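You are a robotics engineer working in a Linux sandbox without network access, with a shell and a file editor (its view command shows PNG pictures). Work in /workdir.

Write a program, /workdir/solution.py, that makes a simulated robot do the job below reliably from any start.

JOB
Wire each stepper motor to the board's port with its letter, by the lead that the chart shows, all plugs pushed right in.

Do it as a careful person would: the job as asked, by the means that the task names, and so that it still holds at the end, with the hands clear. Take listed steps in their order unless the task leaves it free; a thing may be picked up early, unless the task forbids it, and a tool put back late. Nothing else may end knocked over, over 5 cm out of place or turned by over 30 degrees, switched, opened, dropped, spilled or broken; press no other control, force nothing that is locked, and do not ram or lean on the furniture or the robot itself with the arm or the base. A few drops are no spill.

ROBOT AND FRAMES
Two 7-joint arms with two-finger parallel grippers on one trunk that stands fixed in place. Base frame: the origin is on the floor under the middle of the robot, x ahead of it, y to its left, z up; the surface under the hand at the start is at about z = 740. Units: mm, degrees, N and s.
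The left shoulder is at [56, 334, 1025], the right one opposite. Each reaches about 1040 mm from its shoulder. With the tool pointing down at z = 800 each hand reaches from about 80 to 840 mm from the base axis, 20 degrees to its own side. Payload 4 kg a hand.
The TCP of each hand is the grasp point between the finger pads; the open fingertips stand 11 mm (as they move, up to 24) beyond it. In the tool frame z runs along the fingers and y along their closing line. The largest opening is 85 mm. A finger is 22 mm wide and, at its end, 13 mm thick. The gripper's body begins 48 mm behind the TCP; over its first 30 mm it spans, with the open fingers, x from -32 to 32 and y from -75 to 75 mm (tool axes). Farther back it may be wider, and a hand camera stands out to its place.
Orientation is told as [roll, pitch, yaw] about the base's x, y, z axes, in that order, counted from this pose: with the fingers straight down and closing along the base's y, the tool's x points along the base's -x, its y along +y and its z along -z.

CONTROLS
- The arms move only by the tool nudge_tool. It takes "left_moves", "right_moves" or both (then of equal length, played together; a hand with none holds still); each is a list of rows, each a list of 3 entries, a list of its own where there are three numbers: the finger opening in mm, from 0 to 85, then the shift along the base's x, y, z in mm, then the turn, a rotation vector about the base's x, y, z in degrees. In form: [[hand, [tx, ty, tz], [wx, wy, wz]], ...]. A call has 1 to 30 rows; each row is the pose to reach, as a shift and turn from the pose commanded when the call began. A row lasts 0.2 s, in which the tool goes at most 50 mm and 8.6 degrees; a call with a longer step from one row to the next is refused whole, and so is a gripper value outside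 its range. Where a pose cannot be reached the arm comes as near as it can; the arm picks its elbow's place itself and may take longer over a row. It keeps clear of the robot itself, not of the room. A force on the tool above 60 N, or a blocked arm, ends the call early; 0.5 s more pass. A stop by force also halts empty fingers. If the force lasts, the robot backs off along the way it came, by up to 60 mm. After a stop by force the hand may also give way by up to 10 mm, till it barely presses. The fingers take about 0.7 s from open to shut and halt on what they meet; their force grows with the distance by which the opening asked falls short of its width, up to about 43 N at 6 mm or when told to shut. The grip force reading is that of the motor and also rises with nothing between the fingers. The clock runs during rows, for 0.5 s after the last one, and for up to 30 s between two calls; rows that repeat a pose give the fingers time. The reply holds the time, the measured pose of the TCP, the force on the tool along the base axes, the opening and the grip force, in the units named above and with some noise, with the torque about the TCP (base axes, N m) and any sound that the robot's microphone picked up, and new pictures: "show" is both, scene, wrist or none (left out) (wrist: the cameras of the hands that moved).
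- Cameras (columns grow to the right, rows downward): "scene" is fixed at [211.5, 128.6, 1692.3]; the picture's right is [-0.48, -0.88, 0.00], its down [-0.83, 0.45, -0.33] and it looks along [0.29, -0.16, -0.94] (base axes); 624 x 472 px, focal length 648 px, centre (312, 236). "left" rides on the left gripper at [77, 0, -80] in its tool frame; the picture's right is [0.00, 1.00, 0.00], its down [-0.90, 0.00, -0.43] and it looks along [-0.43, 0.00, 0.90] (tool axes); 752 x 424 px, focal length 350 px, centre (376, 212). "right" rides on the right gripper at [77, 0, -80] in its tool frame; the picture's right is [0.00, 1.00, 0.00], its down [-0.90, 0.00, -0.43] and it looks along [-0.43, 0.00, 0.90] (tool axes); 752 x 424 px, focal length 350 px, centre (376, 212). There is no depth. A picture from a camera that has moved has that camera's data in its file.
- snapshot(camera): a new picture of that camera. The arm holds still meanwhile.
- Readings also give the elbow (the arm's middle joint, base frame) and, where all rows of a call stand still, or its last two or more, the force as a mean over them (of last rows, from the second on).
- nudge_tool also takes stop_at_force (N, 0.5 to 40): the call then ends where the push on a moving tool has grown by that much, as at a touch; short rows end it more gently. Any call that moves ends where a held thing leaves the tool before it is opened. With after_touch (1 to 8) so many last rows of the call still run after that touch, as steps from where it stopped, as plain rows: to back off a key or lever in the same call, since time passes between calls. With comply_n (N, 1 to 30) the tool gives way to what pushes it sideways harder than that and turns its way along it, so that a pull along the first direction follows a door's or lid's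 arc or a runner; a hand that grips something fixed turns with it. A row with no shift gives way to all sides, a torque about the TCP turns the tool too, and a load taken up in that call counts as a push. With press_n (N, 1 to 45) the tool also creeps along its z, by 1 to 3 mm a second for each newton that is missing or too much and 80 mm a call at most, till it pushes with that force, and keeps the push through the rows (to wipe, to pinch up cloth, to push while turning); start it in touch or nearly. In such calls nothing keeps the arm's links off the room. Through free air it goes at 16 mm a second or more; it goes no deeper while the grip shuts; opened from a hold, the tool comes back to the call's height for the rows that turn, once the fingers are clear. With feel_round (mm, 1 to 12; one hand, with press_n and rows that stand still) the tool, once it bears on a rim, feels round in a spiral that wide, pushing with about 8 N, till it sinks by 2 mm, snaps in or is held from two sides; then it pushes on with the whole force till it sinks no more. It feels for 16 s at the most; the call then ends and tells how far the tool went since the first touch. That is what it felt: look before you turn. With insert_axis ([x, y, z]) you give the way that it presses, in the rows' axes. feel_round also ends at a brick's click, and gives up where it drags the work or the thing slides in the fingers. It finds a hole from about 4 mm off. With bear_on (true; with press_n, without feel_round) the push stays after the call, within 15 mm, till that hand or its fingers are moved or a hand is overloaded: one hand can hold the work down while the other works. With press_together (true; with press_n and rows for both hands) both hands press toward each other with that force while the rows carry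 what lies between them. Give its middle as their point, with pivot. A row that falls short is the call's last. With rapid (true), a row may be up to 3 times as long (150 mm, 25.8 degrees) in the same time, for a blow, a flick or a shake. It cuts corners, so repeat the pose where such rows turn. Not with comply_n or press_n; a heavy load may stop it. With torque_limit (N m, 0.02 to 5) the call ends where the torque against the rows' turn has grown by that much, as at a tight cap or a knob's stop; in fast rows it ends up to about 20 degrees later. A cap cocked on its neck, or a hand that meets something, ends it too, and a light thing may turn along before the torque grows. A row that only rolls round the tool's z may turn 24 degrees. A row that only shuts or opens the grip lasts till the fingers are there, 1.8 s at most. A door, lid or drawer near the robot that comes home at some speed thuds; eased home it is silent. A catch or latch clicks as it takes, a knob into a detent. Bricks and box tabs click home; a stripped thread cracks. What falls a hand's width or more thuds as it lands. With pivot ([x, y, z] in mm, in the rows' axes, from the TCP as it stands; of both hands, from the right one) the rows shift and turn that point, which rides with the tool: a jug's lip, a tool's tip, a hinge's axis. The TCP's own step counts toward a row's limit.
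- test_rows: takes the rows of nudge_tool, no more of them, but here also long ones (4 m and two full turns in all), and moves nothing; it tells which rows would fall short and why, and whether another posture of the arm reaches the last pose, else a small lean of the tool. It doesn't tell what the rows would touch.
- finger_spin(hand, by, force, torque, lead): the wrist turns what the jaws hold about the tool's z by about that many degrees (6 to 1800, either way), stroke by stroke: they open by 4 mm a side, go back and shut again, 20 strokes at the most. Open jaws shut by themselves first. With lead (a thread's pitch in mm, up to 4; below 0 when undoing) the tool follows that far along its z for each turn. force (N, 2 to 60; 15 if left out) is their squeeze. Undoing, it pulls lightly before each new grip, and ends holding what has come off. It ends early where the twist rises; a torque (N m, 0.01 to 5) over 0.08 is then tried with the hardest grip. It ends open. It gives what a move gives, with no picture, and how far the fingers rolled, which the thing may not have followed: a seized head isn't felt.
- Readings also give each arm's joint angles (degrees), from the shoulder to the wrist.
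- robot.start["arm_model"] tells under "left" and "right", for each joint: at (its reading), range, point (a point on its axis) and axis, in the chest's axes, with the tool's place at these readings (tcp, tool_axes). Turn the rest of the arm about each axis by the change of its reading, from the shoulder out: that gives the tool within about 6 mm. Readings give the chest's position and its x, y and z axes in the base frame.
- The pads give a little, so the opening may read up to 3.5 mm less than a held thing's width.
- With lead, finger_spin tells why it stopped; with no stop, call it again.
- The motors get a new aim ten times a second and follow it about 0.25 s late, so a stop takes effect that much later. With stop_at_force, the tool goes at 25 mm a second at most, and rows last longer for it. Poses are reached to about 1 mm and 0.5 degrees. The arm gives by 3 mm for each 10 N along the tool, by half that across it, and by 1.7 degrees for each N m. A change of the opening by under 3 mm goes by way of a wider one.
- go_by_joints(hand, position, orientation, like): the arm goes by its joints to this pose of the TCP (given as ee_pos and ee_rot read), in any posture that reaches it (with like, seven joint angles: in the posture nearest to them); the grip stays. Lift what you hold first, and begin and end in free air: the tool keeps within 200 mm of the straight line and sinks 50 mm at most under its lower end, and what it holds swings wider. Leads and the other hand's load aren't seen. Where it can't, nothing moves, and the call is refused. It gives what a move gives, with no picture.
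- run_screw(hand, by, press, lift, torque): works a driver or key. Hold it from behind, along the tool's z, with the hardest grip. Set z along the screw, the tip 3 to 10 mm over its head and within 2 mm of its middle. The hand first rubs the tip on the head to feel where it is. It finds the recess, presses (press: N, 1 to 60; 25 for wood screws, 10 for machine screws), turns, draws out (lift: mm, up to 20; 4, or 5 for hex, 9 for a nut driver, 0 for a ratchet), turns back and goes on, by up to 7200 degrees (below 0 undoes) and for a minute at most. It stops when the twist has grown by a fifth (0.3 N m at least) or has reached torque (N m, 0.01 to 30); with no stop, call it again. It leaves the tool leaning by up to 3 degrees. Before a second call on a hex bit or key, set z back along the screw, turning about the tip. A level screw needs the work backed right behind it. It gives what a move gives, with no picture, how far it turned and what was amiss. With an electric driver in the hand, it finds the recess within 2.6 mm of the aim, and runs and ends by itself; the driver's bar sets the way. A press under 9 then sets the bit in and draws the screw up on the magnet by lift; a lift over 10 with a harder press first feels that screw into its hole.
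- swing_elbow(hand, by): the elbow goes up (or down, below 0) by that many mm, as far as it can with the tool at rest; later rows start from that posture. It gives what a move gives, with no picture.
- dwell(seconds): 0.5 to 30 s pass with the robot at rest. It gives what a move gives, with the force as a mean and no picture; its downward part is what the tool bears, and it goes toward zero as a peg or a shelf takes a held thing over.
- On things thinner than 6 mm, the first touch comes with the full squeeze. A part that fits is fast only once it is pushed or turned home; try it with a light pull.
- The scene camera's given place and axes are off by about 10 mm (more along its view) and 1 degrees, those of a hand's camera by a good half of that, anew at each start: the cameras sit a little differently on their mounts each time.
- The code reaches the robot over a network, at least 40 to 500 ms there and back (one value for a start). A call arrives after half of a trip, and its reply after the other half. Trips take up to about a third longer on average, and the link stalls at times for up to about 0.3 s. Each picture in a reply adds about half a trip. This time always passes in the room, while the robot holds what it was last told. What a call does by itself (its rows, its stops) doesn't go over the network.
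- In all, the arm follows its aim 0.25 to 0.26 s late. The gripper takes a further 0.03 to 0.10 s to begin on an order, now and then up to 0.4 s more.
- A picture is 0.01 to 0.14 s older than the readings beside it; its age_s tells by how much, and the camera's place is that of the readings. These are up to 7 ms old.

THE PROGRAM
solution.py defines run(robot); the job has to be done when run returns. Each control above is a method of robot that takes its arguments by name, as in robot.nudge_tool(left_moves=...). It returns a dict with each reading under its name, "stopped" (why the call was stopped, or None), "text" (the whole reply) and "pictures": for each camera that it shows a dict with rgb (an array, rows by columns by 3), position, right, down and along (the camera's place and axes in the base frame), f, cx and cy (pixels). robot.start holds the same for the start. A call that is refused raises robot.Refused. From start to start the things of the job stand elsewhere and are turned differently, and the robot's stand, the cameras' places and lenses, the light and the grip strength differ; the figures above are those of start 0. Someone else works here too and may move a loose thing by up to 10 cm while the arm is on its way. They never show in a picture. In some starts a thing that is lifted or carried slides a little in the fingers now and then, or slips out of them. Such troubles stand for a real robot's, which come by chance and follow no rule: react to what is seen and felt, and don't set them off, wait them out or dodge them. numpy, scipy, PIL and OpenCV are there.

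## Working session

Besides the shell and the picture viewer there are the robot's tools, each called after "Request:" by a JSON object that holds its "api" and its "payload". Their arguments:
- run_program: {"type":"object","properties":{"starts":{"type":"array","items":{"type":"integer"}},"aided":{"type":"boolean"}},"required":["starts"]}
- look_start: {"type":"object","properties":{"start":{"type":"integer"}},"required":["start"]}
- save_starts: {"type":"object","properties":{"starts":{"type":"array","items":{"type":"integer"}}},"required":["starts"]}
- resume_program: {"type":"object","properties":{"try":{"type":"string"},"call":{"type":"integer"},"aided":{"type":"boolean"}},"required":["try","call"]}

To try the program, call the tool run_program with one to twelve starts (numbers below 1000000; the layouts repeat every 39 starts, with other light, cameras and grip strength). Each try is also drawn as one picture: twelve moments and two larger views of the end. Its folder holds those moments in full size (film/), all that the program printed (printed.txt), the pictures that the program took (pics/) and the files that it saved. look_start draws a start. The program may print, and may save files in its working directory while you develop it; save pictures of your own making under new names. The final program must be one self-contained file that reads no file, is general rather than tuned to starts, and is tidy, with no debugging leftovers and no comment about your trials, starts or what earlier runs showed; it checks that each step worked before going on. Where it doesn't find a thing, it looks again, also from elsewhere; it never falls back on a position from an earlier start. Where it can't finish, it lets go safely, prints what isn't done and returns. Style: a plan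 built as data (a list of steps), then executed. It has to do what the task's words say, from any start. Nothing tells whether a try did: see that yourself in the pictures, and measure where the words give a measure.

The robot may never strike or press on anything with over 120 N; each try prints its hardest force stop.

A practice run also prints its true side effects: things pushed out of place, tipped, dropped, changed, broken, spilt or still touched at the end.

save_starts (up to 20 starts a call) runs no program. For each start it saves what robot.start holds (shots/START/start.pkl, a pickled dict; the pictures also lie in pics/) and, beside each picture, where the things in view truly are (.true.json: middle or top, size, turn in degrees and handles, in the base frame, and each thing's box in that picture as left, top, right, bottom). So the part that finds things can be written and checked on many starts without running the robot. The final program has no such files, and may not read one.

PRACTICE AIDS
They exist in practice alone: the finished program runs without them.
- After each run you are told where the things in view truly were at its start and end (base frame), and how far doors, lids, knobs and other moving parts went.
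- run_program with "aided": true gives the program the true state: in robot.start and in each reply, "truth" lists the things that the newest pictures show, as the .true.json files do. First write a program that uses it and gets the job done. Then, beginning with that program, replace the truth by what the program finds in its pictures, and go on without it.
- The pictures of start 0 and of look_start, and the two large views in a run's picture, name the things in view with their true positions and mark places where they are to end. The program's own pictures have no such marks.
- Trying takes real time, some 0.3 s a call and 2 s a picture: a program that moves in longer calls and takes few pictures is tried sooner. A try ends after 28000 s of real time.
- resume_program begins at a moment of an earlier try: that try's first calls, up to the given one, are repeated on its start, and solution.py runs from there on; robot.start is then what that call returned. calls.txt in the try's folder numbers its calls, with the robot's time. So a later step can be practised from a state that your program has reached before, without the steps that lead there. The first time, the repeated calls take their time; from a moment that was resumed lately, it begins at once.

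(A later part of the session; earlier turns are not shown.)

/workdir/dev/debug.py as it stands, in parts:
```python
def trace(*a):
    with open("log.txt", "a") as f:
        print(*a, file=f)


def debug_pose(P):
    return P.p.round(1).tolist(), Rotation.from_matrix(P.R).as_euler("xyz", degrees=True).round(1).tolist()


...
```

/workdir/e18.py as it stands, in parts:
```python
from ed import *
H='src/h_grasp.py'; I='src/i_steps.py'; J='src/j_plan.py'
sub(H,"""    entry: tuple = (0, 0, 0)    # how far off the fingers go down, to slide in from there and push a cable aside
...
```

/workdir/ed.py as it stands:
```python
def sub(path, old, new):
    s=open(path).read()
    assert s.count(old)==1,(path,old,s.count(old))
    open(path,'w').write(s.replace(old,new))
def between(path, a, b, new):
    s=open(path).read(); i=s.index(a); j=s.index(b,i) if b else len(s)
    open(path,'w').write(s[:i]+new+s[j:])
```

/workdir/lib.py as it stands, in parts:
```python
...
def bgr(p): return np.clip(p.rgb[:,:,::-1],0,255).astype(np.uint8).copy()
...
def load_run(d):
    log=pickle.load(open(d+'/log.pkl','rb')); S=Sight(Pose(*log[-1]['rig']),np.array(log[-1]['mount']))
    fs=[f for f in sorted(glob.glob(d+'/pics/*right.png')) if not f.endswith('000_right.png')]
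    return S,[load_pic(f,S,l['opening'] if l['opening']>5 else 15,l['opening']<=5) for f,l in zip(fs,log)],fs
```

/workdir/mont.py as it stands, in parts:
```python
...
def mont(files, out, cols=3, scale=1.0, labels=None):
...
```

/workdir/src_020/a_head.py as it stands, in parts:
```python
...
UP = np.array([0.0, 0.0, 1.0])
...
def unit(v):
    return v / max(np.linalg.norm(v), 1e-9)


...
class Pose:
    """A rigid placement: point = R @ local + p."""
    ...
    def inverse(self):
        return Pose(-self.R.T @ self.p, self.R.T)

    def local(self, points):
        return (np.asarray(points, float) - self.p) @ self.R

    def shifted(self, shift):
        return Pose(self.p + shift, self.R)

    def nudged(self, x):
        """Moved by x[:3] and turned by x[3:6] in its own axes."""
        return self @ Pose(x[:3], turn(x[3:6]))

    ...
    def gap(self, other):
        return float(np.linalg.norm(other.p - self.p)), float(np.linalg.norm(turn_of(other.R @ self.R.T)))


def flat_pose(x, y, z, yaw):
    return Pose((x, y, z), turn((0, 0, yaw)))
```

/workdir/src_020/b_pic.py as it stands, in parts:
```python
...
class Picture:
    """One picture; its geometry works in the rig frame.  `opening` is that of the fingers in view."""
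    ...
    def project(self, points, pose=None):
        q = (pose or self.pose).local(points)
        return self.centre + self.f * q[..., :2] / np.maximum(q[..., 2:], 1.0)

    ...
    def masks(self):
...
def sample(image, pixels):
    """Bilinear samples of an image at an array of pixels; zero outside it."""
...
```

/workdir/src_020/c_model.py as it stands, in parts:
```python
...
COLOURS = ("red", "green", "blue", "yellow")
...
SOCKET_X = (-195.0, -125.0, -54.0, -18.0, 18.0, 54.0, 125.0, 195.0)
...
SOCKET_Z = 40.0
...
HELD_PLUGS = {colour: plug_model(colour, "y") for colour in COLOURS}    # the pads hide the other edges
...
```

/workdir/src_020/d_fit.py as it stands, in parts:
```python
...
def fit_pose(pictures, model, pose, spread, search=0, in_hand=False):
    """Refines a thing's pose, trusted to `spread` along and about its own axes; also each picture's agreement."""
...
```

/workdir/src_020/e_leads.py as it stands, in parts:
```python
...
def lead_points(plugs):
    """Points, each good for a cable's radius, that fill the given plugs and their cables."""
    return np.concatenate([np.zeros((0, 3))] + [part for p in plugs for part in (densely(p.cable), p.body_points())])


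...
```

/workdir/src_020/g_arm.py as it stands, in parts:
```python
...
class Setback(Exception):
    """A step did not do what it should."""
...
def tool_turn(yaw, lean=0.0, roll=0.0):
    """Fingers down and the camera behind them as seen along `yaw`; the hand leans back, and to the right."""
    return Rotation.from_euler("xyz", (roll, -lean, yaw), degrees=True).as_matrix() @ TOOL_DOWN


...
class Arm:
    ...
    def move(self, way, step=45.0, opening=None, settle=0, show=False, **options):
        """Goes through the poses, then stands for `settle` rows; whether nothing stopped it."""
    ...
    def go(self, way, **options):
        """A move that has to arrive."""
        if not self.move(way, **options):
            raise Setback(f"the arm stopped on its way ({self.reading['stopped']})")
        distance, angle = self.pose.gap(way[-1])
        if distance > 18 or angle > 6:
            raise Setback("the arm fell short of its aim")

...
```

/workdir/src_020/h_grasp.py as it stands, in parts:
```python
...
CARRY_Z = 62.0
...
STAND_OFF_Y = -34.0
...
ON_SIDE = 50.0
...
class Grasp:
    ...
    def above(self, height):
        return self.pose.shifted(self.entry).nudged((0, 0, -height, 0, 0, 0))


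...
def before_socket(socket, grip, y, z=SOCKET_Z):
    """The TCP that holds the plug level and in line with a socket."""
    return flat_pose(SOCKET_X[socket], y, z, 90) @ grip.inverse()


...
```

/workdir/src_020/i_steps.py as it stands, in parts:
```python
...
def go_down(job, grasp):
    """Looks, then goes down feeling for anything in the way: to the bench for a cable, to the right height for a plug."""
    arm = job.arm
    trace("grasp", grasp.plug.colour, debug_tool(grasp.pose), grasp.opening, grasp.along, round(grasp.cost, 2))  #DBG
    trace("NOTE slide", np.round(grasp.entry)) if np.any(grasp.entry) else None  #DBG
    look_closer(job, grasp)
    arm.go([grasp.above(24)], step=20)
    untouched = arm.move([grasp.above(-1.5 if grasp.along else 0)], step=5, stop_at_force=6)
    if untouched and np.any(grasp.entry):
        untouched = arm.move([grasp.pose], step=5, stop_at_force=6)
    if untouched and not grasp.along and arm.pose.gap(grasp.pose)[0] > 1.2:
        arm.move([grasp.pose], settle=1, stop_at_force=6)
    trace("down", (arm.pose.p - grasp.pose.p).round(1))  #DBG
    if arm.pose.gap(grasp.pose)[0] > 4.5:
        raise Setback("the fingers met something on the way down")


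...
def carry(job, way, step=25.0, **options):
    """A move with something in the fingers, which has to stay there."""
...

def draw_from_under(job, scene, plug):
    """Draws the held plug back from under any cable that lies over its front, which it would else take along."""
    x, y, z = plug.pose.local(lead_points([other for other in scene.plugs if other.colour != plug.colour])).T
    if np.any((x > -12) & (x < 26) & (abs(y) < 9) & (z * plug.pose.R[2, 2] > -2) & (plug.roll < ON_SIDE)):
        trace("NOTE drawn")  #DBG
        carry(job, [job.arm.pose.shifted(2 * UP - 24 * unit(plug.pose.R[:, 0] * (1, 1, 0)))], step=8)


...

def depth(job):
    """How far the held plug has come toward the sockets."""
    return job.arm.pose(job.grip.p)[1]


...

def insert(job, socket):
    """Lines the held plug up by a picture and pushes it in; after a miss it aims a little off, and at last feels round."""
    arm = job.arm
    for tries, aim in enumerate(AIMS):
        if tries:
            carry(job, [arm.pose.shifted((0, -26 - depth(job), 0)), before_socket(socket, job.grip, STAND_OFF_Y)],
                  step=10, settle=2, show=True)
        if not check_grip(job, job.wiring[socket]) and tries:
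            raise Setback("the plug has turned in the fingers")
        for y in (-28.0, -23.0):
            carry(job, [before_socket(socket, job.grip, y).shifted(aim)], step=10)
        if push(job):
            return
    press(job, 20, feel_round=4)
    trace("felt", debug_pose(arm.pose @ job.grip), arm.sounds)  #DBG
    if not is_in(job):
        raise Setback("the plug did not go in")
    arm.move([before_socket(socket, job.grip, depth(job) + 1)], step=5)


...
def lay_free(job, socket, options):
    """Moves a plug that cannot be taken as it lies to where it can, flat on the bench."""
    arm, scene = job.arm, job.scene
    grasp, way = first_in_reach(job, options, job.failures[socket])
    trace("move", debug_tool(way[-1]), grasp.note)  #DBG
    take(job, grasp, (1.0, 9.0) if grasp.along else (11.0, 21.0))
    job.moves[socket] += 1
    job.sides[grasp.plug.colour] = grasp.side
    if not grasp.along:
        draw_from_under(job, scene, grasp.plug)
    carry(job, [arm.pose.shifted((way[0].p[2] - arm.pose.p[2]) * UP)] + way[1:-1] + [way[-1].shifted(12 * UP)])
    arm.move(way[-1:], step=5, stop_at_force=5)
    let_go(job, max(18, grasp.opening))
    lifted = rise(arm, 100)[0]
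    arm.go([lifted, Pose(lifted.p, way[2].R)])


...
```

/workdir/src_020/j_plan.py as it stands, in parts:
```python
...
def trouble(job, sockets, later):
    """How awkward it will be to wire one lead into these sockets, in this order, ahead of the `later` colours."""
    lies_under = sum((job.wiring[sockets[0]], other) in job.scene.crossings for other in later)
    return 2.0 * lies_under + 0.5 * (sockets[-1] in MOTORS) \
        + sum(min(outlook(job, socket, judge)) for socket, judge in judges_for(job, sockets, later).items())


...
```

View /workdir/v/a.png

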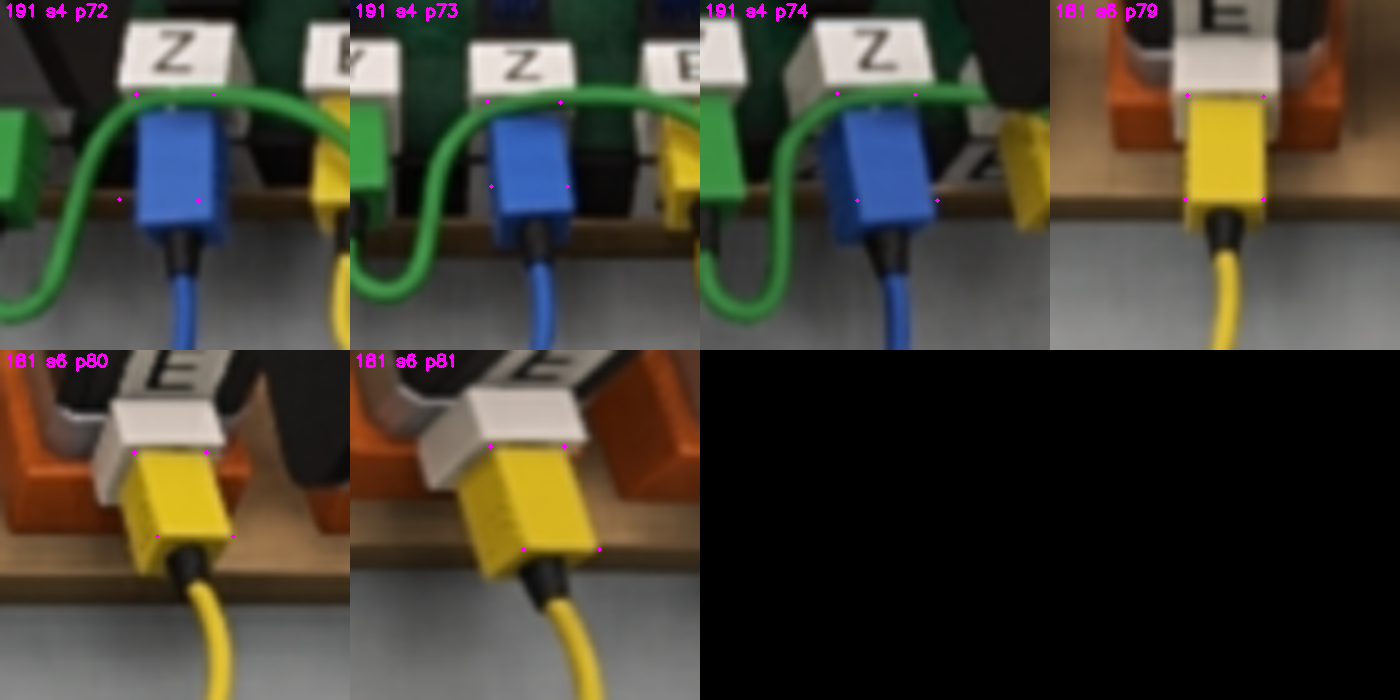

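```bash
cd /workdir && cat v.py | head -20; python v.py 0.8 020_start191:70,71,66 017_start142:72 2>&1 | tail -3; cat src/b_pic.py src/c_model.py | head -230
```

```text
# v.py run:pic ... -> v/a.png (pictures turned upright)
from lib import *
from mont import mont
import sys
ims=[];labs=[];cache={}
for a in sys.argv[2:]:
    r,ks=a.split(':')
    if r not in cache: cache[r]=load_run('runs/'+r)
    for k in ks.split(','):
        ims.append(bgr(cache[r][1][int(k)])[::-1,::-1].copy()); labs.append(r[4:].replace('start','')+':'+k)
mont(ims,'v/a.png',3 if len(ims)>4 else 2,float(sys.argv[1]),labels=labs)
# ---------------------------------------------------------------- pictures

@dataclass
class Sight:
    """What ties a camera's pictures to the rig frame: the rig's pose and the error of the camera's mounting."""
    rig: Pose = field(default_factory=lambda: Pose((0, 0, BENCH_Z)))
    mount: np.ndarray = field(default_factory=lambda: np.zeros(6))


class Picture:
    """One picture; its geometry works in the rig frame.  `opening` is that of the fingers in view."""

    def __init__(self, data, sight, opening=None, holding=False):
        self.sight, self.opening, self.holding = sight, opening, holding
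        axes = np.stack([np.asarray(data[k], float) for k in ("right", "down", "along")], 1)
        self.stated = Pose(data["position"], Rotation.from_matrix(axes).as_matrix())
        self.f, self.centre = float(data["f"]), np.array([data["cx"], data["cy"]], float) - 0.5
        self.rgb = cv2.GaussianBlur(balanced(np.asarray(data["rgb"])), (0, 0), 0.7)
        self.size = np.array(self.rgb.shape[1::-1])

    @property
    def pose(self):
        return self.sight.rig.inverse() @ self.stated.nudged(self.sight.mount)

    def project(self, points, pose=None):
        q = (pose or self.pose).local(points)
        return self.centre + self.f * q[..., :2] / np.maximum(q[..., 2:], 1.0)

    def rays(self, pixels, pose=None):
        q = (np.asarray(pixels, float) - self.centre) / self.f
        return np.concatenate([q, np.ones_like(q[..., :1])], -1) @ (pose or self.pose).R.T

    def on_level(self, pixels, z):
        rays, eye = self.rays(pixels), self.pose.p
        return eye + rays * ((z - eye[2]) / np.minimum(rays[..., 2:], -1e-3))

    def inside(self, pixels, margin=3):
        return np.all((pixels >= margin) & (pixels <= self.size - 1 - margin), -1)

    @cached_property
    def masks(self):
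        hue, sat, val = cv2.split(cv2.cvtColor(self.rgb / 255.0, cv2.COLOR_RGB2HSV))
        masks = {
            "red": ((hue > 345) | (hue < 10)) & (sat > 0.45) & (val > 0.3),
            "yellow": (hue > 44) & (hue < 68) & (sat > 0.45) & (val > 0.22),
            "green": (hue > 100) & (hue < 143) & (sat > 0.35) & (val > 0.2),
            "blue": (hue > 205) & (hue < 235) & (sat > 0.42) & (val > 0.22),
            "orange": (hue > 12) & (hue < 28) & (sat > 0.68) & (val > 0.2),
            "wood": (hue > 26) & (hue < 43) & (sat > 0.3) & (sat < 0.7) & (val > 0.2),
            "circuit": (hue > 115) & (hue < 175) & (sat > 0.3) & (val > 0.1) & (val < 0.55),
            "white": (sat < 0.25) & (val > 1.15 * cv2.blur(val, (41, 41))),
            "black": val < 0.3,
        }
        return {name: mask.astype(np.float32) for name, mask in masks.items()}

    @cached_property
    def open_view(self):
        """1 where the picture shows the room, 0 where the hand, or what it holds, may be in the way."""
        view = np.ones(self.rgb.shape[:2], np.float32)
        if self.opening is None:
            return view
        half, tip = self.opening / 2, finger_reach(self.opening)
        parts = [((-12, 12), (half - 1, half + 11), (tip - 40, tip + 2)),
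                 ((-15, 15), (half - 3, half + 20), (tip - 62, tip - 30)),
                 ((-15, 15), (half + 10, half + 36), (tip - 62, tip - 42)),
                 ((-15, 15), (50, 72), (-60, -42))]
        if self.holding:
            parts.append(((-20, 28), (0, half), (tip - 14, tip + 4)))
        camera = CAMERA_IN_TOOL.nudged(self.sight.mount)
        for side, part in itertools.product((-1, 1), parts):
            corners = self.project(np.array(list(itertools.product(*part))) * (1, side, 1), camera)
            cv2.fillConvexPoly(view, cv2.convexHull(np.round(corners).astype(np.int32)), 0.0)
        return view


def balanced(rgb):
    """The picture as floats, scaled so that its greyish parts have no cast and a set brightness."""
    pixels = rgb[: rgb.shape[0] * 2 // 3: 4, ::4].reshape(-1, 3).astype(np.float32)
    high = pixels.max(1)
    greyish = pixels[(high - pixels.min(1) < 0.25 * high) & (high > 55) & (high < 250)]
    grey = np.median(greyish, 0) if len(greyish) > 200 else np.full(3, 140.0)
    return (rgb * (140.0 / grey)).astype(np.float32)


def sample(image, pixels):
    """Bilinear samples of an image at an array of pixels; zero outside it."""
    flat = pixels.reshape(-1, 2)
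    padded = np.zeros((len(flat) // 1024 * 1024 + 1024, 2), np.float32)
    padded[:len(flat)] = np.clip(flat, -9, 9999)
    out = cv2.remap(image, padded.reshape(-1, 1024, 2), None, cv2.INTER_LINEAR, borderMode=cv2.BORDER_CONSTANT)
    return out.reshape((-1,) + image.shape[2:])[:len(flat)].reshape(pixels.shape[:-1] + image.shape[2:])


def evidence(pictures, layers, points, unknown):
    """How much the pictures, one layer each, show at points in space; `unknown` where none sees them."""
    total, weight = 0.02 * unknown, 0.02
    for picture, layer in zip(pictures, layers):
        pixels = picture.project(points)
        seen = sample(picture.open_view, pixels)
        total, weight = total + seen * sample(layer, pixels), weight + seen
    return total / weight


# ---------------------------------------------------------------- shapes of the hand, the rig and the plugs

COLOURS = ("red", "green", "blue", "yellow")
SHADES = {
    "white": (215, 215, 205), "slot": (35, 38, 45), "wood": (185, 145, 90), "orange": (190, 80, 25),
    "steel": (170, 172, 178), "black": (30, 30, 30), "circuit": (35, 85, 60), "bench": (135, 140, 142),
    "red": (195, 55, 50), "green": (65, 160, 75), "blue": (50, 100, 185), "yellow": (225, 200, 50),
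}
SOCKET_X = (-195.0, -125.0, -54.0, -18.0, 18.0, 54.0, 125.0, 195.0)
MOTORS, PORTS = (0, 1, 6, 7), (2, 3, 4, 5)
SOCKET_Z = 40.0
BENCH_CORNER = np.array([-300.0, -257.0])   # its left and its front edge
SEATED_Y = -12.0                # a plug's middle when it is right in
ENTRY_Y = -20.5                 # and when its tip meets the socket's face
PLUG_HALF = np.array([12.0, 7.5, 6.5])
BOOT_END = -21.0
CABLE_RADIUS = 2.0
CABLE_LENGTH = 324.0
WRIST_BEHIND_TCP = 309.5
TOOL_DOWN = np.diag([-1.0, 1.0, -1.0])
CAMERA_IN_TOOL = Pose((77, 0, -80), Rotation.from_matrix([[0, -0.902, -0.431], [1, 0, 0], [0, -0.431, 0.902]]).as_matrix())


class Model:
    """Boxes (low corner, high corner, material, the axes whose edges are fitted) in a thing's own frame."""

    def __init__(self, boxes, spacing=3.0):
        self.low = np.array([b[0] for b in boxes], float)
        self.high = np.array([b[1] for b in boxes], float)
        self.shade = np.array([SHADES[b[2]] for b in boxes], float)
        points, tangents, owners = [], [], []
        for (index, (low, high, _, fitted)), axis in itertools.product(enumerate(boxes), range(3)):
            length = high[axis] - low[axis]
            if "xyz"[axis] not in fitted or length < 3.0:
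                continue
            inset = 0.15 if length < 60 else 0.04
            along = low[axis] + length * np.linspace(inset, 1 - inset, int(np.clip(length / spacing, 3, 30)))
            for point in itertools.product(*[along if k == axis else (low[k], high[k]) for k in range(3)]):
                points.append(point)
                tangents.append(np.eye(3)[axis])
                owners.append(index)
        self.points, self.tangents, self.owners = np.array(points), np.array(tangents), np.array(owners)

    def cast(self, eye, rays):
        """For each ray: how far it goes, the box that it meets (-1 for none) and the axis of the face."""
        inverse = (1.0 / np.where(abs(rays) < 1e-9, 1e-9, rays))[:, None]
        a, b = (self.low - eye) * inverse, (self.high - eye) * inverse
        enter = np.minimum(a, b)
        near = enter.max(-1)
        near = np.where((near < np.maximum(a, b).min(-1)) & (near > 0), near, np.inf)
        box, row = near.argmin(1), np.arange(len(rays))
        return near[row, box], np.where(np.isfinite(near[row, box]), box, -1), enter[row, box].argmax(-1)

    def meets(self, points, margin):
        near = points[np.all((points > self.low.min(0) - margin) & (points < self.high.max(0) + margin), 1), None]
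        return bool(np.any(np.all((near > self.low - margin) & (near < self.high + margin), -1)))


def block(x, half_x, y0, y1, z0, z1, material, fitted=""):
    return (x - half_x, y0, z0), (x + half_x, y1, z1), material, fitted


def rig_boxes():
    boxes = [block(0, 239.5, -1.2, 98.3, -5, 12.3, "wood", "xyz"),
             block(0, 79.9, 3.2, 88.1, 29.5, 31.1, "circuit", "xyz"),
             block(0, 75, 0, 3, 12, 33.3, "black")]
    for index, x in enumerate(SOCKET_X):
        boxes.append(block(x, 6.4, -0.02, 0, SOCKET_Z - 3.13, SOCKET_Z + 3.13, "slot", "xyz"))
        if index in MOTORS:
            boxes += [block(x, 10.54, 0, 14.6, 30.9, 48.3, "white", "xyz"),
                      block(x, 24.5, 10.2, 57.3, 12, 30.2, "orange", "xyz"),
                      block(x, 21, 12, 54, 30, 39, "steel"), block(x, 21, 12, 54, 39, 65, "black"),
                      block(x, 21, 12, 54, 65, 74, "steel"), block(x, 8, 25, 41, 74, 96, "steel"),
                      block(x, 10, 11.9, 12, 48, 67, "white")]
        else:
            boxes += [block(x, 10.54, 0, 15.3, 31.4, 48.9, "white", "xyz"),
                      block(x, 10.2, -0.02, 0, 11, 32.8, "white", "xyz"),
                      block(x, 8, 26, 44, 31, 46, "black")]
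    return boxes


def plug_model(colour, body_edges):
    return Model([((-11.7, -7.2, -6.2), (11.7, 7.2, 6.2), colour, body_edges),
                  ((11.7, -5.5, -2.2), (19.9, 5.5, 2.2), "white", "xyz"),
                  ((BOOT_END, -3.4, -3.4), (-11.7, 3.4, 3.4), "black", ""),
                  ((-45, -3, -3), (BOOT_END, 3, 3), colour, "")], 1.5)


RIG = Model(rig_boxes() + [block(0, 900, -400, 400, -20, 0, "bench")])
PLUGS = {colour: plug_model(colour, "xyz") for colour in COLOURS}
HELD_PLUGS = {colour: plug_model(colour, "y") for colour in COLOURS}    # the pads hide the other edges


def finger_reach(opening):
    """How far the fingertips stand beyond the TCP."""
    return float(np.interp(opening, (15, 20, 30, 40, 50, 70, 85), (24.3, 24.1, 23.6, 22.6, 21.1, 16.4, 11.0)))


@lru_cache
def hand_points(opening):
    """Points on the outside of the hand, its camera and the wrist, in the tool frame."""
    tip, half = finger_reach(opening), opening / 2
    outline = np.array([(-200, 48, 48), (-140, 48, 48), (-85, 70, 40), (-48, max(68, half + 33), 32),
                        (tip - 46, half + 36, 20), (tip - 29, half + 13, 12), (tip - 8, half + 13, 11), (tip, half + 9, 11)])
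    points = []
    for z in np.r_[np.arange(tip, -90, -4.0), np.arange(-95, -200, -15.0)]:
        wide, deep = (np.interp(z, outline[:, 0], outline[:, k]) for k in (1, 2))
        for side, share in itertools.product((-1, 1), np.linspace(-1, 1, 5)):
            points += [(share * min(deep, 14), side * wide, z), (side * deep, share * min(wide, 42), z)]
    points += itertools.product((60, 80, 100), (-20, 0, 20), (-68, -90, -115))
    points += itertools.product((60, 100, 135), (-45, 0, 45), (-150, -200))
    return np.array(points)
```

View /workdir/v/a.png

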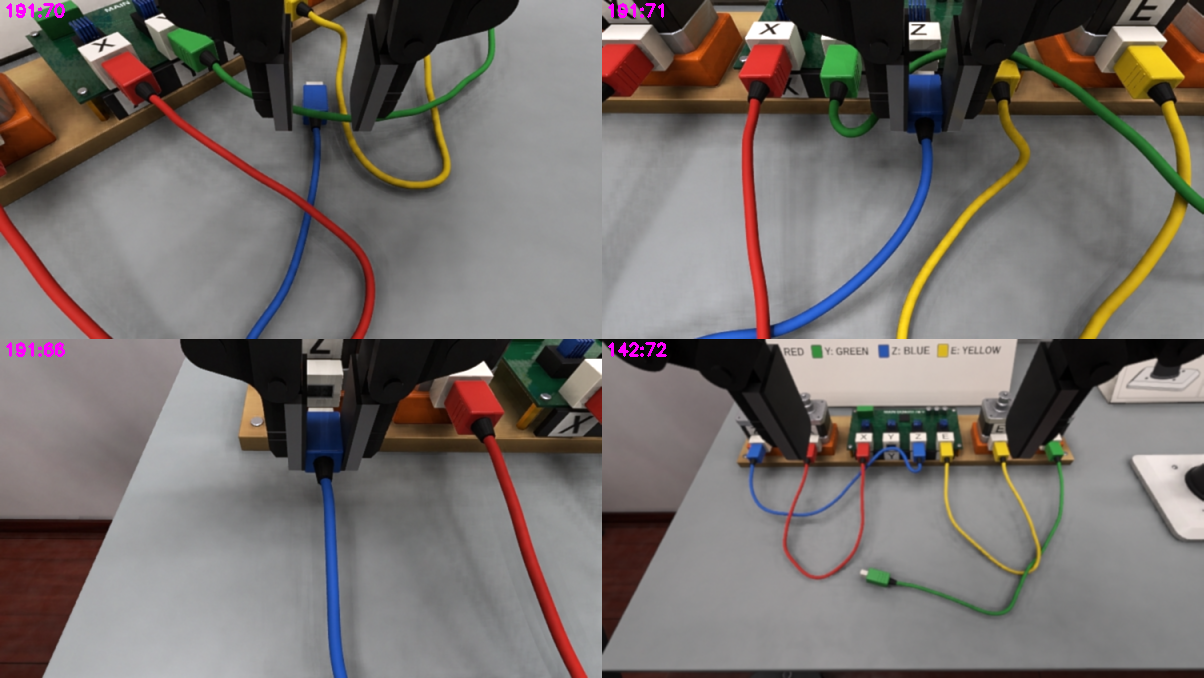

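```bash
cd /workdir && python - <<'EOF'
from lib import *
from mont import mont
ims=[];labs=[]
for r,ks,c in (('020_start188',(65,66,67,68),(70,-120,15)),('019_start142',(0,1,2,3),(70,-150,10))):
    S,P,fs=load_run('runs/'+r)
    for k in ks[:3]:
        p=P[k]; q=p.project(np.array(c,float))
        im=cv2.getRectSubPix(bgr(p),(330,240),tuple(map(float,q))); ims.append(cv2.resize(im[::-1,::-1],None,fx=1.5,fy=1.5,interpolation=cv2.INTER_CUBIC)); labs.append(f'{r[9:]}:{k}')
mont(ims,'v/a.png',3,1.0,labels=labs)
EOF
grep -n "" runs/020_start188/calls.txt | sed -n '1,3p'; grep -B3 -A3 "STEP lay_free (6" runs/020_start188/log.txt | grep -E "^ +t|STEP" | cut -c1-60 | head; grep -E "PIC6[567] " runs/020_start188/log.txt | cut -c1-50
```

```text
1:1 3.8 s nudge_tool
2:2 16.5 s go_by_joints
3:3 17.7 s nudge_tool
STEP lay_free (6,)
      t111.8 [270.0, -3.3, 69.5] y7.0 l9.9 r-0.3 F [0.5, 0.6
STEP review (6,)
STEP lay_free (6,)
      t425.1 [185.5, -143.6, 69.2] y-17.4 l9.8 r-0.1 F [0.3,
STEP lay_free (6,)
      t455.7 [182.1, -185.8, 67.6] y-9.6 l9.8 r-0.3 F [0.4, 
STEP lay_free (6,)
      t487.0 [181.4, -197.2, 70.5] y-10.6 l10.1 r-0.0 F [0.5
STEP lay_free (6,)
      t412.8 [129.3, -130.8, 257.1] y89.6 l-3.0 r-
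      t414.9 [0.6, -190.9, 228.8] y90.3 l7.5 r-0.1
      t416.9 [-119.5, -133.3, 257.2] y89.9 l-2.6 r
```

View /workdir/v/a.png

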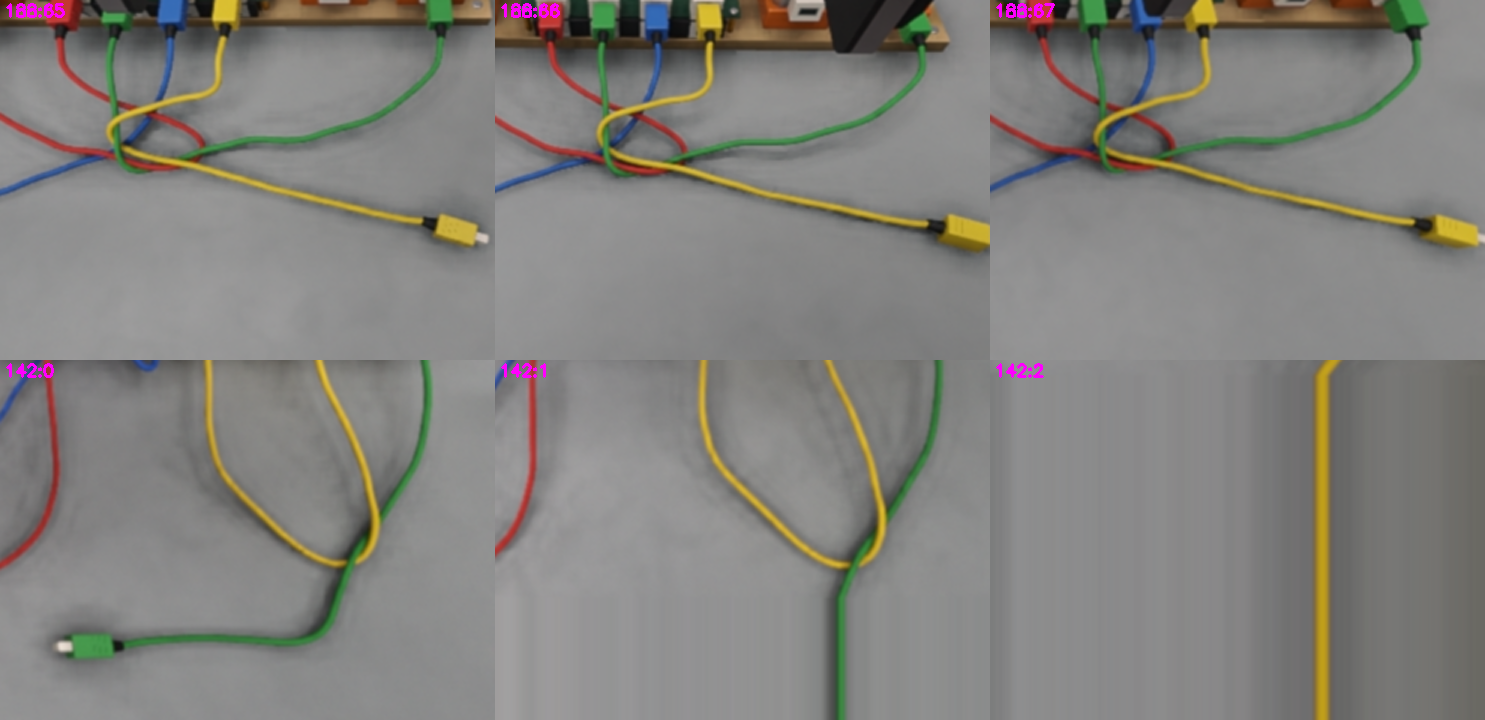

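```bash
cd /workdir && grep -B9 "SETBACK" runs/020_start188/log.txt | cut -c1-190 | sed -E 's/ q \[[^]]*\]//' ; python v.py 0.9 020_start188:22,49; echo; grep -h "^SETBACK" runs/01[67]_*/log.txt runs/020_*/log.txt | sed -E 's/(red|green|blue|yellow)/C/; s/[0-9.]+ mm/N/' | sort | uniq -c
```

```text
NOTE stage 5 14.7 2.0
STEP lay_free (5,)
move [-187.0, -154.7, 30.5] y153.6 l10.0 r-9.0 (np.float64(13.85), True)
grasp yellow [-67.0, -34.7, 29.5] y153.6 l10.0 r-9.0 20 0.0 6.56
      t139.7 [-64.6, -48.9, 72.2] y153.6 l9.8 r-8.8 F [0.0, 0.4, -0.3] o 20.1 PIC22  
closer yellow 1.76 [2.3 4.6] [0.94 1.   0.87 0.84] ([-67.1, -30.4, 6.8], [-2.8, 1.5, 152.6])
      t140.9 [-64.8, -38.9, 53.5] y153.5 l10.3 r-9.0 F [-0.4, 1.1, 0.4] o 20.1   
      t142.6 [-66.8, -35.8, 36.1] y153.5 l10.2 r-9.1 F [-0.4, -0.4, -0.1] o 20.1  stopped in row 5 (right hand): the force on the tool changed by as much a
down [ 0.1 -1.3  6.6]
SETBACK the fingers met something on the way down
--
order 14.9 (5, 6, 3, 7) {3, 5}
STEP connect (5,)
NOTE round [[-129.0, -168.0, 62.0], [-118.0, -204.0, 62.0]]
grasp yellow [-240.2, -137.3, 28.0] y154.7 l-0.0 r9.0 20 0.0 6.57
      t307.0 [-235.5, -130.2, 68.8] y154.5 l0.2 r9.2 F [0.0, -0.0, -0.8] o 20.3 PIC49  
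closer yellow 1.74 [ 4.6 10.5] [0.   0.99 0.98 0.68] ([-244.6, -138.8, 6.8], [-2.6, 1.5, 155.0])
      t307.9 [-239.3, -134.3, 51.0] y155.0 l-0.1 r8.8 F [-0.1, 0.2, -0.7] o 20.3   
      t309.8 [-241.2, -138.7, 32.9] y154.8 l-0.0 r8.8 F [-0.7, -0.3, 0.2] o 20.3  stopped in row 5 (right hand): the force on the tool changed by as much a
down [-1.2 -1.4  4.9]
SETBACK the fingers met something on the way down

      8 SETBACK the C plug is no longer where it lay
      1 SETBACK the arm fell short of its aim
      2 SETBACK the arm stopped on its way (None)
      6 SETBACK the fingers met something on the way down
      6 SETBACK the fingers shut to N
      4 SETBACK the lead slipped out of the fingers
```

View /workdir/v/a.png

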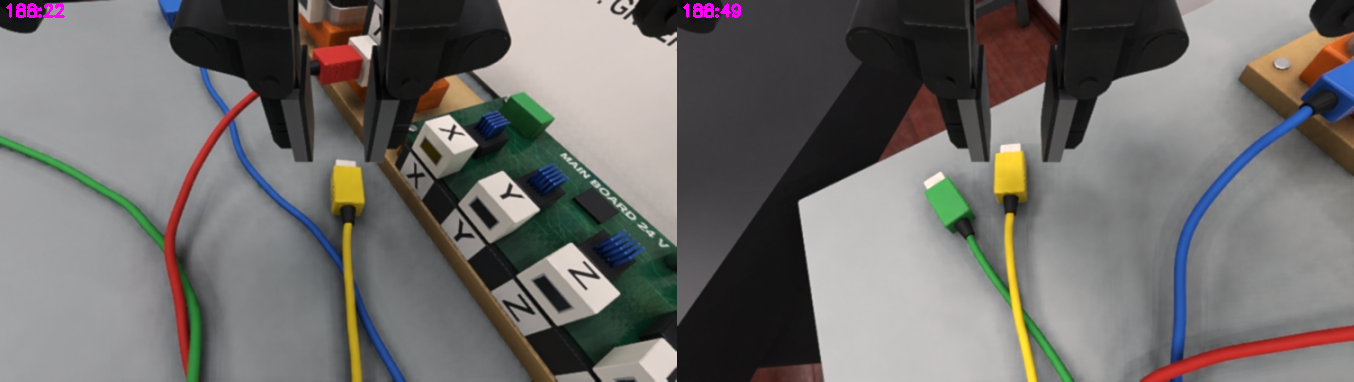

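```bash
cd /workdir && cat src/e_leads.py
```

```text
# ---------------------------------------------------------------- finding the leads

TRACE_STEP = 8.0


@dataclass
class Plug:
    colour: str
    pose: Pose
    score: float                # 0 where it is only supposed from its cable's end
    cable: np.ndarray = None    # points along its half of the lead, from the boot on

    @property
    def yaw(self):
        """Its heading, counted so that turning it to 90 never takes the wrist past its stop."""
        return wrap(heading(self.pose.R[:, 0]) - 90) + 90

    @property
    def roll(self):
        """0 where it lies flat, 90 where it lies on its side."""
        return float(np.degrees(np.arctan2(abs(self.pose.R[2, 1]), abs(self.pose.R[2, 2]))))

    @property
    def socket(self):
        """The socket that it is in, right in or not."""
        x, y, z = self.pose.p
        index = int(np.argmin(abs(np.array(SOCKET_X) - x)))
        is_in = abs(x - SOCKET_X[index]) < 5 and abs(z - SOCKET_Z) < 6 and -24 < y < -6 and abs(self.yaw - 90) < 20
        return index if is_in and self.score else None

    @property
    def is_home(self):
        return self.socket is not None and self.pose.p[1] > SEATED_Y - 1.5

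    def body_points(self):
        return self.pose(list(itertools.product(np.linspace(-10, 18, 8), (-5.5, 0, 5.5), (-4.5, 4.5))))


def overhang(points):
    """How far points lie beyond the bench's edge; below zero on the bench."""
    return (BENCH_CORNER - points[..., :2]).max(-1)


def plug_seeds(picture, colour):
    """Pixels where a patch of the colour, over the work area, is too wide to be a cable."""
    mask = cv2.morphologyEx(picture.masks[colour].astype(np.uint8), cv2.MORPH_CLOSE, np.ones((3, 3), np.uint8))
    width = cv2.GaussianBlur(cv2.distanceTransform(mask, cv2.DIST_L2, 5), (0, 0), 1.5)
    rows, columns = np.nonzero((width >= cv2.dilate(width, np.ones((9, 9), np.uint8))) & (width > 1.5))
    pixels = np.stack([columns, rows], 1).astype(float)
    places = picture.on_level(pixels, 10.0)
    half_width = width[rows, columns] * picture.pose.local(places)[:, 2] / picture.f
    keep = (half_width > 3.2) & (half_width < 20) & (overhang(places) < 25) & (places[:, 0] < 460) & (places[:, 1] < 110)
    return pixels[keep][np.argsort(-half_width[keep])][:8]


def plug_likeness(pictures, colour, places, yaws):
    """How much the pictures look like a level plug at each place (rows) with each yaw (columns)."""
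    parts = ((colour, 1.0, list(itertools.product((-9, -4.5, 0, 4.5, 9), (-4.5, 0, 4.5), (6,))) + [(-7, 0, -3), (7, 0, -3)]),
             (colour, -0.6, list(itertools.product((-8, 0, 8), (-13, 13), (0,))) + [(18, -4, 0), (18, 4, 0)]),
             ("white", 0.4, list(itertools.product((15.5, 18), (-1.5, 1.5), (2,)))),
             ("black", 0.4, [(-15.5, 0, 1.5), (-18, 0, 1.5)]))
    turns = np.array([turn((0, 0, yaw)) for yaw in yaws])
    score = 0.0
    for name, weight, points in parts:
        spots = places[:, None, None] + np.einsum("aij,nj->ani", turns, np.array(points, float))
        score = score + weight * evidence(pictures, [p.masks[name] for p in pictures], spots, 0.3).mean(-1)
    return score


def search_plug(pictures, colour, centres, radius):
    """The likeliest level pose of a plug near any of some places, and its likeness."""
    for step, yaws in ((radius / 2, np.arange(0, 360, 15.0)), (1.0, np.arange(-12, 12.1, 4.0))):
        if step == 1.0:
            yaws, offsets = yaws + yaw, itertools.product(np.arange(-3, 3.1), np.arange(-3, 3.1), (-4, -2, 0, 2, 4))
        else:
            offsets = itertools.product(step * np.arange(-2, 3), step * np.arange(-2, 3), (0,))
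        places = (centres[:, None] + np.array(list(offsets))).reshape(-1, 3)
        places = np.unique(np.maximum(places, (-np.inf, -np.inf, PLUG_HALF[2])), axis=0)
        score = plug_likeness(pictures, colour, places, yaws) - 0.002 * places[:, 2:]
        i, j = np.unravel_index(score.argmax(), score.shape)
        centres, yaw = places[i:i + 1], yaws[j]
    return flat_pose(*centres[0], yaw), float(score[i, j])


def fit_in_socket(pictures, colour, socket, y):
    """The fit of a plug that is about that far into a socket, and may be skewed about its tip."""
    tip = flat_pose(SOCKET_X[socket], y + 20, SOCKET_Z, 90)
    skewed = [tip.nudged((0, 0, 0, 0, 0, skew)).nudged((-20, 0, 0, 0, 0, 0)) for skew in np.arange(-15, 15.1, 1.5)]
    rear = list(itertools.product(np.linspace(-11.3, 0, 4), (-6.8, 6.8), (-5.8, 5.8)))
    layers = [cv2.GaussianBlur(p.masks[colour], (0, 0), 1.0) for p in pictures]
    shown = evidence(pictures, layers, np.array([pose(rear) for pose in skewed]), 0.5).mean(1)
    return fit_pose(pictures, PLUGS[colour], skewed[shown.argmax()], (2, 0.3, 0.1, 1, 1, 2))


def fit_plug(pictures, colour, level):
    """A plug's pose from a rough level one: in a socket, flat or on its side."""
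    socket = Plug(colour, level, 1.0).socket
    if socket is not None:
        depths = [y for y in np.arange(SEATED_Y + 0.5, -22, -3.0) if abs(y - level.p[1]) < 7]
        return max((fit_in_socket(pictures, colour, socket, y) for y in depths), key=lambda fit: np.mean(fit[1]))[0]
    fits = [fit_pose(pictures, PLUGS[colour], level.nudged((0, 0, 0, roll, 0, 0)), (3, 3, 3, 5, 5, 5)) for roll in (0, 90)]
    return fits[int(np.mean(fits[1][1]) > np.mean(fits[0][1]) + 0.03)][0]


def find_plugs(pictures, colour):
    """Both plugs of one colour, or none."""
    found = []
    for picture in pictures:
        for pixel in plug_seeds(picture, colour):
            if any(s > 1.2 and np.linalg.norm(picture.project(p.p) - pixel) < 12 for p, s in found):
                continue
            centres = np.array([picture.on_level(pixel, z) for z in (6.5, 13, 20, 27, 34, SOCKET_Z, 47, 56)])
            found.append(search_plug(pictures, colour, centres, 5.0))
    plugs = []
    for level, score in sorted(found, key=lambda f: -f[1]):
        apart = all(np.linalg.norm(level.p - p.pose.p) > 16 for p in plugs)
        on_plain_bench = overhang(level.p) < -15 and (level.p[1] < 0 or abs(level.p[0]) > 245)
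        if score > (0.85 if on_plain_bench else 1.4) and apart and len(plugs) < 2:
            plugs.append(Plug(colour, fit_plug(pictures, colour, level), score))
    for plug in plugs:
        plug.cable = trace_cable(pictures, plug, CABLE_LENGTH / len(plugs))
    if len(plugs) == 1:
        line, middle = plugs[0].cable, len(plugs[0].cable) // 2
        end = flat_pose(*line[-1, :2], PLUG_HALF[2], heading(line[-1] - line[-3])).nudged((-BOOT_END, 0, 0, 0, 0, 0))
        plugs[0].cable = line[:middle + 1]
        plugs.append(Plug(colour, end, 0.0, line[:middle - 1:-1]))
    return plugs


def trace_cable(pictures, plug, length):
    """Follows a cable in space from a plug's boot, by a beam search over smooth curves, as far as it shows."""
    layers = [cv2.GaussianBlur(p.masks[plug.colour], (0, 0), 1.6) for p in pictures]
    paths, scores = plug.pose([(BOOT_END, 0, 0)])[None], np.zeros(1)
    back = -plug.pose.R[:, 0]
    angles = np.array([[np.arctan2(back[1], back[0]), np.arcsin(back[2])]])
    bends = np.radians(list(itertools.product((-22, -14, -8, -3, 0, 3, 8, 14, 22), (-8, 0, 8))))
    for _ in range(int(np.ceil(length / TRACE_STEP))):
        parent = np.repeat(np.arange(len(paths)), len(bends))
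        bend = np.tile(bends, (len(paths), 1))
        yaw, pitch = (angles[parent] + bend).T
        last = paths[parent, -1]
        pitch = np.maximum(pitch, np.arcsin(np.clip((CABLE_RADIUS - last[:, 2]) / TRACE_STEP, -1, 1)))
        ahead = last + TRACE_STEP * np.stack([np.cos(yaw) * np.cos(pitch), np.sin(yaw) * np.cos(pitch), np.sin(pitch)], 1)
        seen = evidence(pictures, layers, np.stack([ahead, (ahead + last) / 2]), 0.3).mean(0)
        score = scores[parent] + seen - 1.2 * bend[:, 0] ** 2 - 2.5 * bend[:, 1] ** 2 - 0.003 * ahead[:, 2]
        order = np.argsort(-score)
        cells = np.round(np.c_[ahead / (1.5, 1.5, 2.5), yaw / 0.12][order]).astype(int)
        order = order[np.sort(np.unique(cells, axis=0, return_index=True)[1])[:150]]
        paths = np.concatenate([paths[parent[order]], ahead[order, None]], 1)
        scores, angles = score[order], np.stack([yaw, pitch], 1)[order]
    borne_out = np.cumsum(evidence(pictures, layers, paths[0], 0.3) - 0.2)
    return paths[0, :max(9, borne_out.argmax() + 2)]


def densely(points, count=4):
    at = np.arange((len(points) - 1) * count + 1) / count
    return np.stack([np.interp(at, np.arange(len(points)), points[:, k]) for k in range(3)], 1)


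def lead_points(plugs):
    """Points, each good for a cable's radius, that fill the given plugs and their cables."""
    return np.concatenate([np.zeros((0, 3))] + [part for p in plugs for part in (densely(p.cable), p.body_points())])


def lies_under(pictures, lower, upper):
    """Whether the lead with the plugs `lower` passes under the one with the plugs `upper` more than over it."""
    votes = 0.0
    for a, b in itertools.product(lower, upper):
        mine, other = (densely(np.r_[p.pose([(15, 0, 0), (0, 0, 0)]), p.cable], 6) for p in (a, b))
        gaps = np.linalg.norm(mine[:, None, :2] - other[None, :, :2], axis=2)
        spots = mine[gaps.min(1) < 1.5]
        if len(spots):
            shown = [evidence(pictures, [p.masks[q.colour] for p in pictures], spots, 0.0).mean() for q in (a, b)]
            votes += shown[1] - shown[0]
    return votes > 0.15
```

```bash
cd /workdir && cat > t29.py <<'EOF'
from lib import *
import glob,re
out=[]
for d in sorted(glob.glob('runs/016_*')+glob.glob('runs/017_*')+glob.glob('runs/020_*')):
    S,P,fs=load_run(d); L=open(d+'/log.txt').read().split('\n'); col=None
    for i,l in enumerate(L):
        if l.startswith('grasp'): col=l.split()[1]
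        if l.startswith('STEP connect'): s=int(l[-3])
        if l.startswith('in hand'):
            k=int(re.search(r'PIC(\d+)',L[i-1]).group(1)); p=P[k]
            tcp=np.array(eval(re.search(r'\[[^]]*\]',L[i-1]).group(0))); e=[float(x) for x in re.search(r'y(\S+) l(\S+) r(\S+)',L[i-1]).groups()]
            g=np.array([float(x) for x in re.findall(r'\[([^]]*)\]',l)[-1].split()])
            c=Pose(tcp,tool_turn(*e))(g)
            pts=flat_pose(*c,90)(np.array([[(x,y,z) for y in (-4,0,4)] for x,z in ((2,8.5),(6,8.5),(10,8.5),(14,7),(17,6),(20,6),(22,6),(24,6))],float))
            v=np.array([sample(p.masks[o],p.project(pts)).mean(1) for o in COLOURS if o!=col])
            out.append((round(float(v.max()),2),d[5:],k,s,v.max(0).round(1).tolist()))
    del P,S
print(len(out))
for o in sorted(out)[::-1][:8]: print(o)
EOF
python t29.py
```

```text
314
(1.0, '017_start142', 47, 3, [0.0, 0.0, 0.699999988079071, 1.0, 1.0, 0.8999999761581421, 0.0, 0.0])
(0.67, '020_start191', 71, 4, [0.0, 0.0, 0.0, 0.0, 0.30000001192092896, 0.30000001192092896, 0.6000000238418579, 0.699999988079071])
(0.0, '020_start191', 66, 0, [0.0, 0.0, 0.0, 0.0, 0.0, 0.0, 0.0, 0.0])
(0.0, '020_start191', 61, 3, [0.0, 0.0, 0.0, 0.0, 0.0, 0.0, 0.0, 0.0])
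(0.0, '020_start191', 56, 7, [0.0, 0.0, 0.0, 0.0, 0.0, 0.0, 0.0, 0.0])
(0.0, '020_start191', 51, 6, [0.0, 0.0, 0.0, 0.0, 0.0, 0.0, 0.0, 0.0])
(0.0, '020_start191', 50, 6, [0.0, 0.0, 0.0, 0.0, 0.0, 0.0, 0.0, 0.0])
(0.0, '020_start191', 49, 6, [0.0, 0.0, 0.0, 0.0, 0.0, 0.0, 0.0, 0.0])
```

```bash
cd /workdir && cat > e19.py <<'EOF'
from ed import *
H='src/h_grasp.py'; I='src/i_steps.py'; J='src/j_plan.py'
between(I,'def draw_from_under(','def depth(job):','''def draw_from_under(job, scene, grasp):
    """Draws the held plug back from under any cable that is ahead of the fingers, which it would else take along."""
    plug = grasp.plug
    x, y, z = plug.pose.local(lead_points([other for other in scene.plugs if other.colour != plug.colour])).T
    ahead = x > min(0, plug.pose.R[:, 0] @ grasp.entry) - 12
    over = x[ahead & (x < 26) & (abs(y) < 9) & (z * np.sign(plug.pose.R[2, 2]) > -2)]
    if len(over) and plug.roll < ON_SIDE:
        trace("NOTE drawn", over.min().round())  #DBG
        carry(job, [job.arm.pose.shifted(2 * UP - (32 - over.min()) * unit(plug.pose.R[:, 0] * (1, 1, 0)))], step=8)


def held_picture(job):
    return Picture(job.arm.reading["pictures"]["right"], job.arm.sight, 15.0, True)


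def has_caught_cable(job, colour):
    """Whether the newest picture shows another lead across the front of the held plug."""
    picture = held_picture(job)
    pixels = picture.project((job.arm.pose @ job.grip)(list(itertools.product((6, 10, 14, 17, 20, 23), (-4, 0, 4), (7,)))))
    return any(sample(picture.masks[other], pixels).sum() > 1.0 for other in COLOURS if other != colour)


def shed_cable(job, socket):
    """Takes the held plug far back and tips it down, so that a cable slides off it, and comes in again over that."""
    trace("NOTE shed")  #DBG
    tipped = flat_pose(SOCKET_X[socket], -170, CARRY_Z, 90).nudged((0, 0, 0, 0, 30, 0)) @ job.grip.inverse()
    out, back = ([before_socket(socket, job.grip, y, z) for y, z in way]
                 for way in ([(-60, 55)], [(-160, 95), (-66, 80), (-46, 54), (STAND_OFF_Y, SOCKET_Z)]))
    carry(job, out + [tipped] + back, settle=2, show=True)
    if has_caught_cable(job, job.wiring[socket]):
        raise Setback("another lead is caught on the plug")


def check_grip(job, colour):
    """Fits the held plug in the newest picture, since it may have slid in the fingers; whether that worked."""
    arm, freedom = job.arm, (0.7, 0.05, 0.5, 2, 2, 0.1)
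    pose, agreements = fit_pose([held_picture(job)], HELD_PLUGS[colour], arm.pose @ job.grip, freedom, 12, True)
    grip = arm.pose.inverse() @ pose
    trace("in hand", debug_pose(job.grip.inverse() @ grip), np.round(agreements, 2), grip.p.round(1))  #DBG
    if agreements[0] > 0.4:
        job.grip = grip
    return agreements[0] > 0.4


''')
sub(I,"draw_from_under(job, scene, grasp.plug)","draw_from_under(job, scene, grasp)")
sub(I,"draw_from_under(job, scene, plug)","draw_from_under(job, scene, grasp)")
sub(I,"""        insert(job, socket)
    elif""","""        if has_caught_cable(job, plug.colour):
            shed_cable(job, socket)
        insert(job, socket)
    elif""")
sub(I,"""    arm.go([grasp.above(24)], step=20)
    untouched = arm.move([grasp.above(-1.5 if grasp.along else 0)], step=5, stop_at_force=6)
    if untouched and np.any(grasp.entry):
        untouched = arm.move([grasp.pose], step=5, stop_at_force=6)
    if untouched and not grasp.along and arm.pose.gap(grasp.pose)[0] > 1.2:
""","""    arm.go([grasp.above(30)], step=20)
    ways = [grasp.above(18)], [grasp.above(14), grasp.above(-1.5 if grasp.along else 0)] + [grasp.pose] * np.any(grasp.entry)
    if all(arm.move(way, step=5, stop_at_force=6) for way in ways) and not grasp.along and arm.pose.gap(grasp.pose)[0] > 1.2:
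""")
sub(J,"return 2.0 * lies_under +","return 4.0 * lies_under +")
EOF
python e19.py && sed -i 's/\[grasp.pose\] \* np.any(grasp.entry)/[grasp.pose] * any(grasp.entry)/' src/i_steps.py && grep -n "def go_down" -A16 src/i_steps.py && cat > dev/nodraw.py <<'EOF'


def draw_from_under(job, scene, grasp):
    pass
EOF
./build.sh dev dev/nodraw.py; grep -E "PIC69 " runs/020_start191/log.txt | cut -c1-30;  grep -E " 45[0-4]\.[0-9] s" runs/020_start191/calls.txt; grep -E "PIC47 " runs/020_start188/log.txt | cut -c1-30; grep -E " (29[5-9]|30[0-4])\.[0-9] s" runs/020_start188/calls.txt
```

```text
154:def go_down(job, grasp):
155-    """Looks, then goes down feeling for anything in the way: to the bench for a cable, to the right height for a plug."""
156-    arm = job.arm
157-    trace("grasp", grasp.plug.colour, debug_tool(grasp.pose), grasp.opening, grasp.along, round(grasp.cost, 2))  #DBG
158-    trace("NOTE slide", np.round(grasp.entry)) if np.any(grasp.entry) else None  #DBG
159-    look_closer(job, grasp)
160-    arm.go([grasp.above(30)], step=20)
161-    ways = [grasp.above(18)], [grasp.above(14), grasp.above(-1.5 if grasp.along else 0)] + [grasp.pose] * any(grasp.entry)
162-    if all(arm.move(way, step=5, stop_at_force=6) for way in ways) and not grasp.along and arm.pose.gap(grasp.pose)[0] > 1.2:
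163-        arm.move([grasp.pose], settle=1, stop_at_force=6)
164-    trace("down", (arm.pose.p - grasp.pose.p).round(1))  #DBG
165-    if arm.pose.gap(grasp.pose)[0] > 4.5:
166-        raise Setback("the fingers met something on the way down")
167-
168-
169-def take(job, grasp, widths):
170-    """Goes down to a grasp and shuts the fingers on something that wide."""
1821 solution.py
      t449.6 [130.0, -131.9, 2
      t298.1 [-1.1, -183.6, 23
137 296.0 s nudge_tool
138 298.1 s nudge_tool
139 299.9 s nudge_tool
140 303.8 s test_rows
```

```bash
cd /workdir && grep -E " 44[0-9]\.[0-9] s" runs/020_start191/calls.txt; grep -E "^STEP|PIC4[2-8] " runs/020_start191/log.txt | grep -A12 "PIC42" | cut -c1-30
```

```text
205 440.7 s nudge_tool
206 442.3 s nudge_tool
207 443.5 s nudge_tool
208 445.7 s nudge_tool
209 447.5 s nudge_tool
210 449.6 s nudge_tool
      t272.4 [-123.7, -117.9, 
STEP survey ()
      t286.4 [-118.2, -135.1, 
      t288.3 [-0.1, -185.9, 23
      t290.4 [129.9, -134.1, 2
STEP connect (6,)
      t298.6 [97.2, -78.5, 66.
      t308.4 [124.9, -39.4, 59
      t313.7 [124.9, -39.8, 61
STEP survey ()
STEP review (4,)
STEP connect (7,)
STEP survey ()
```

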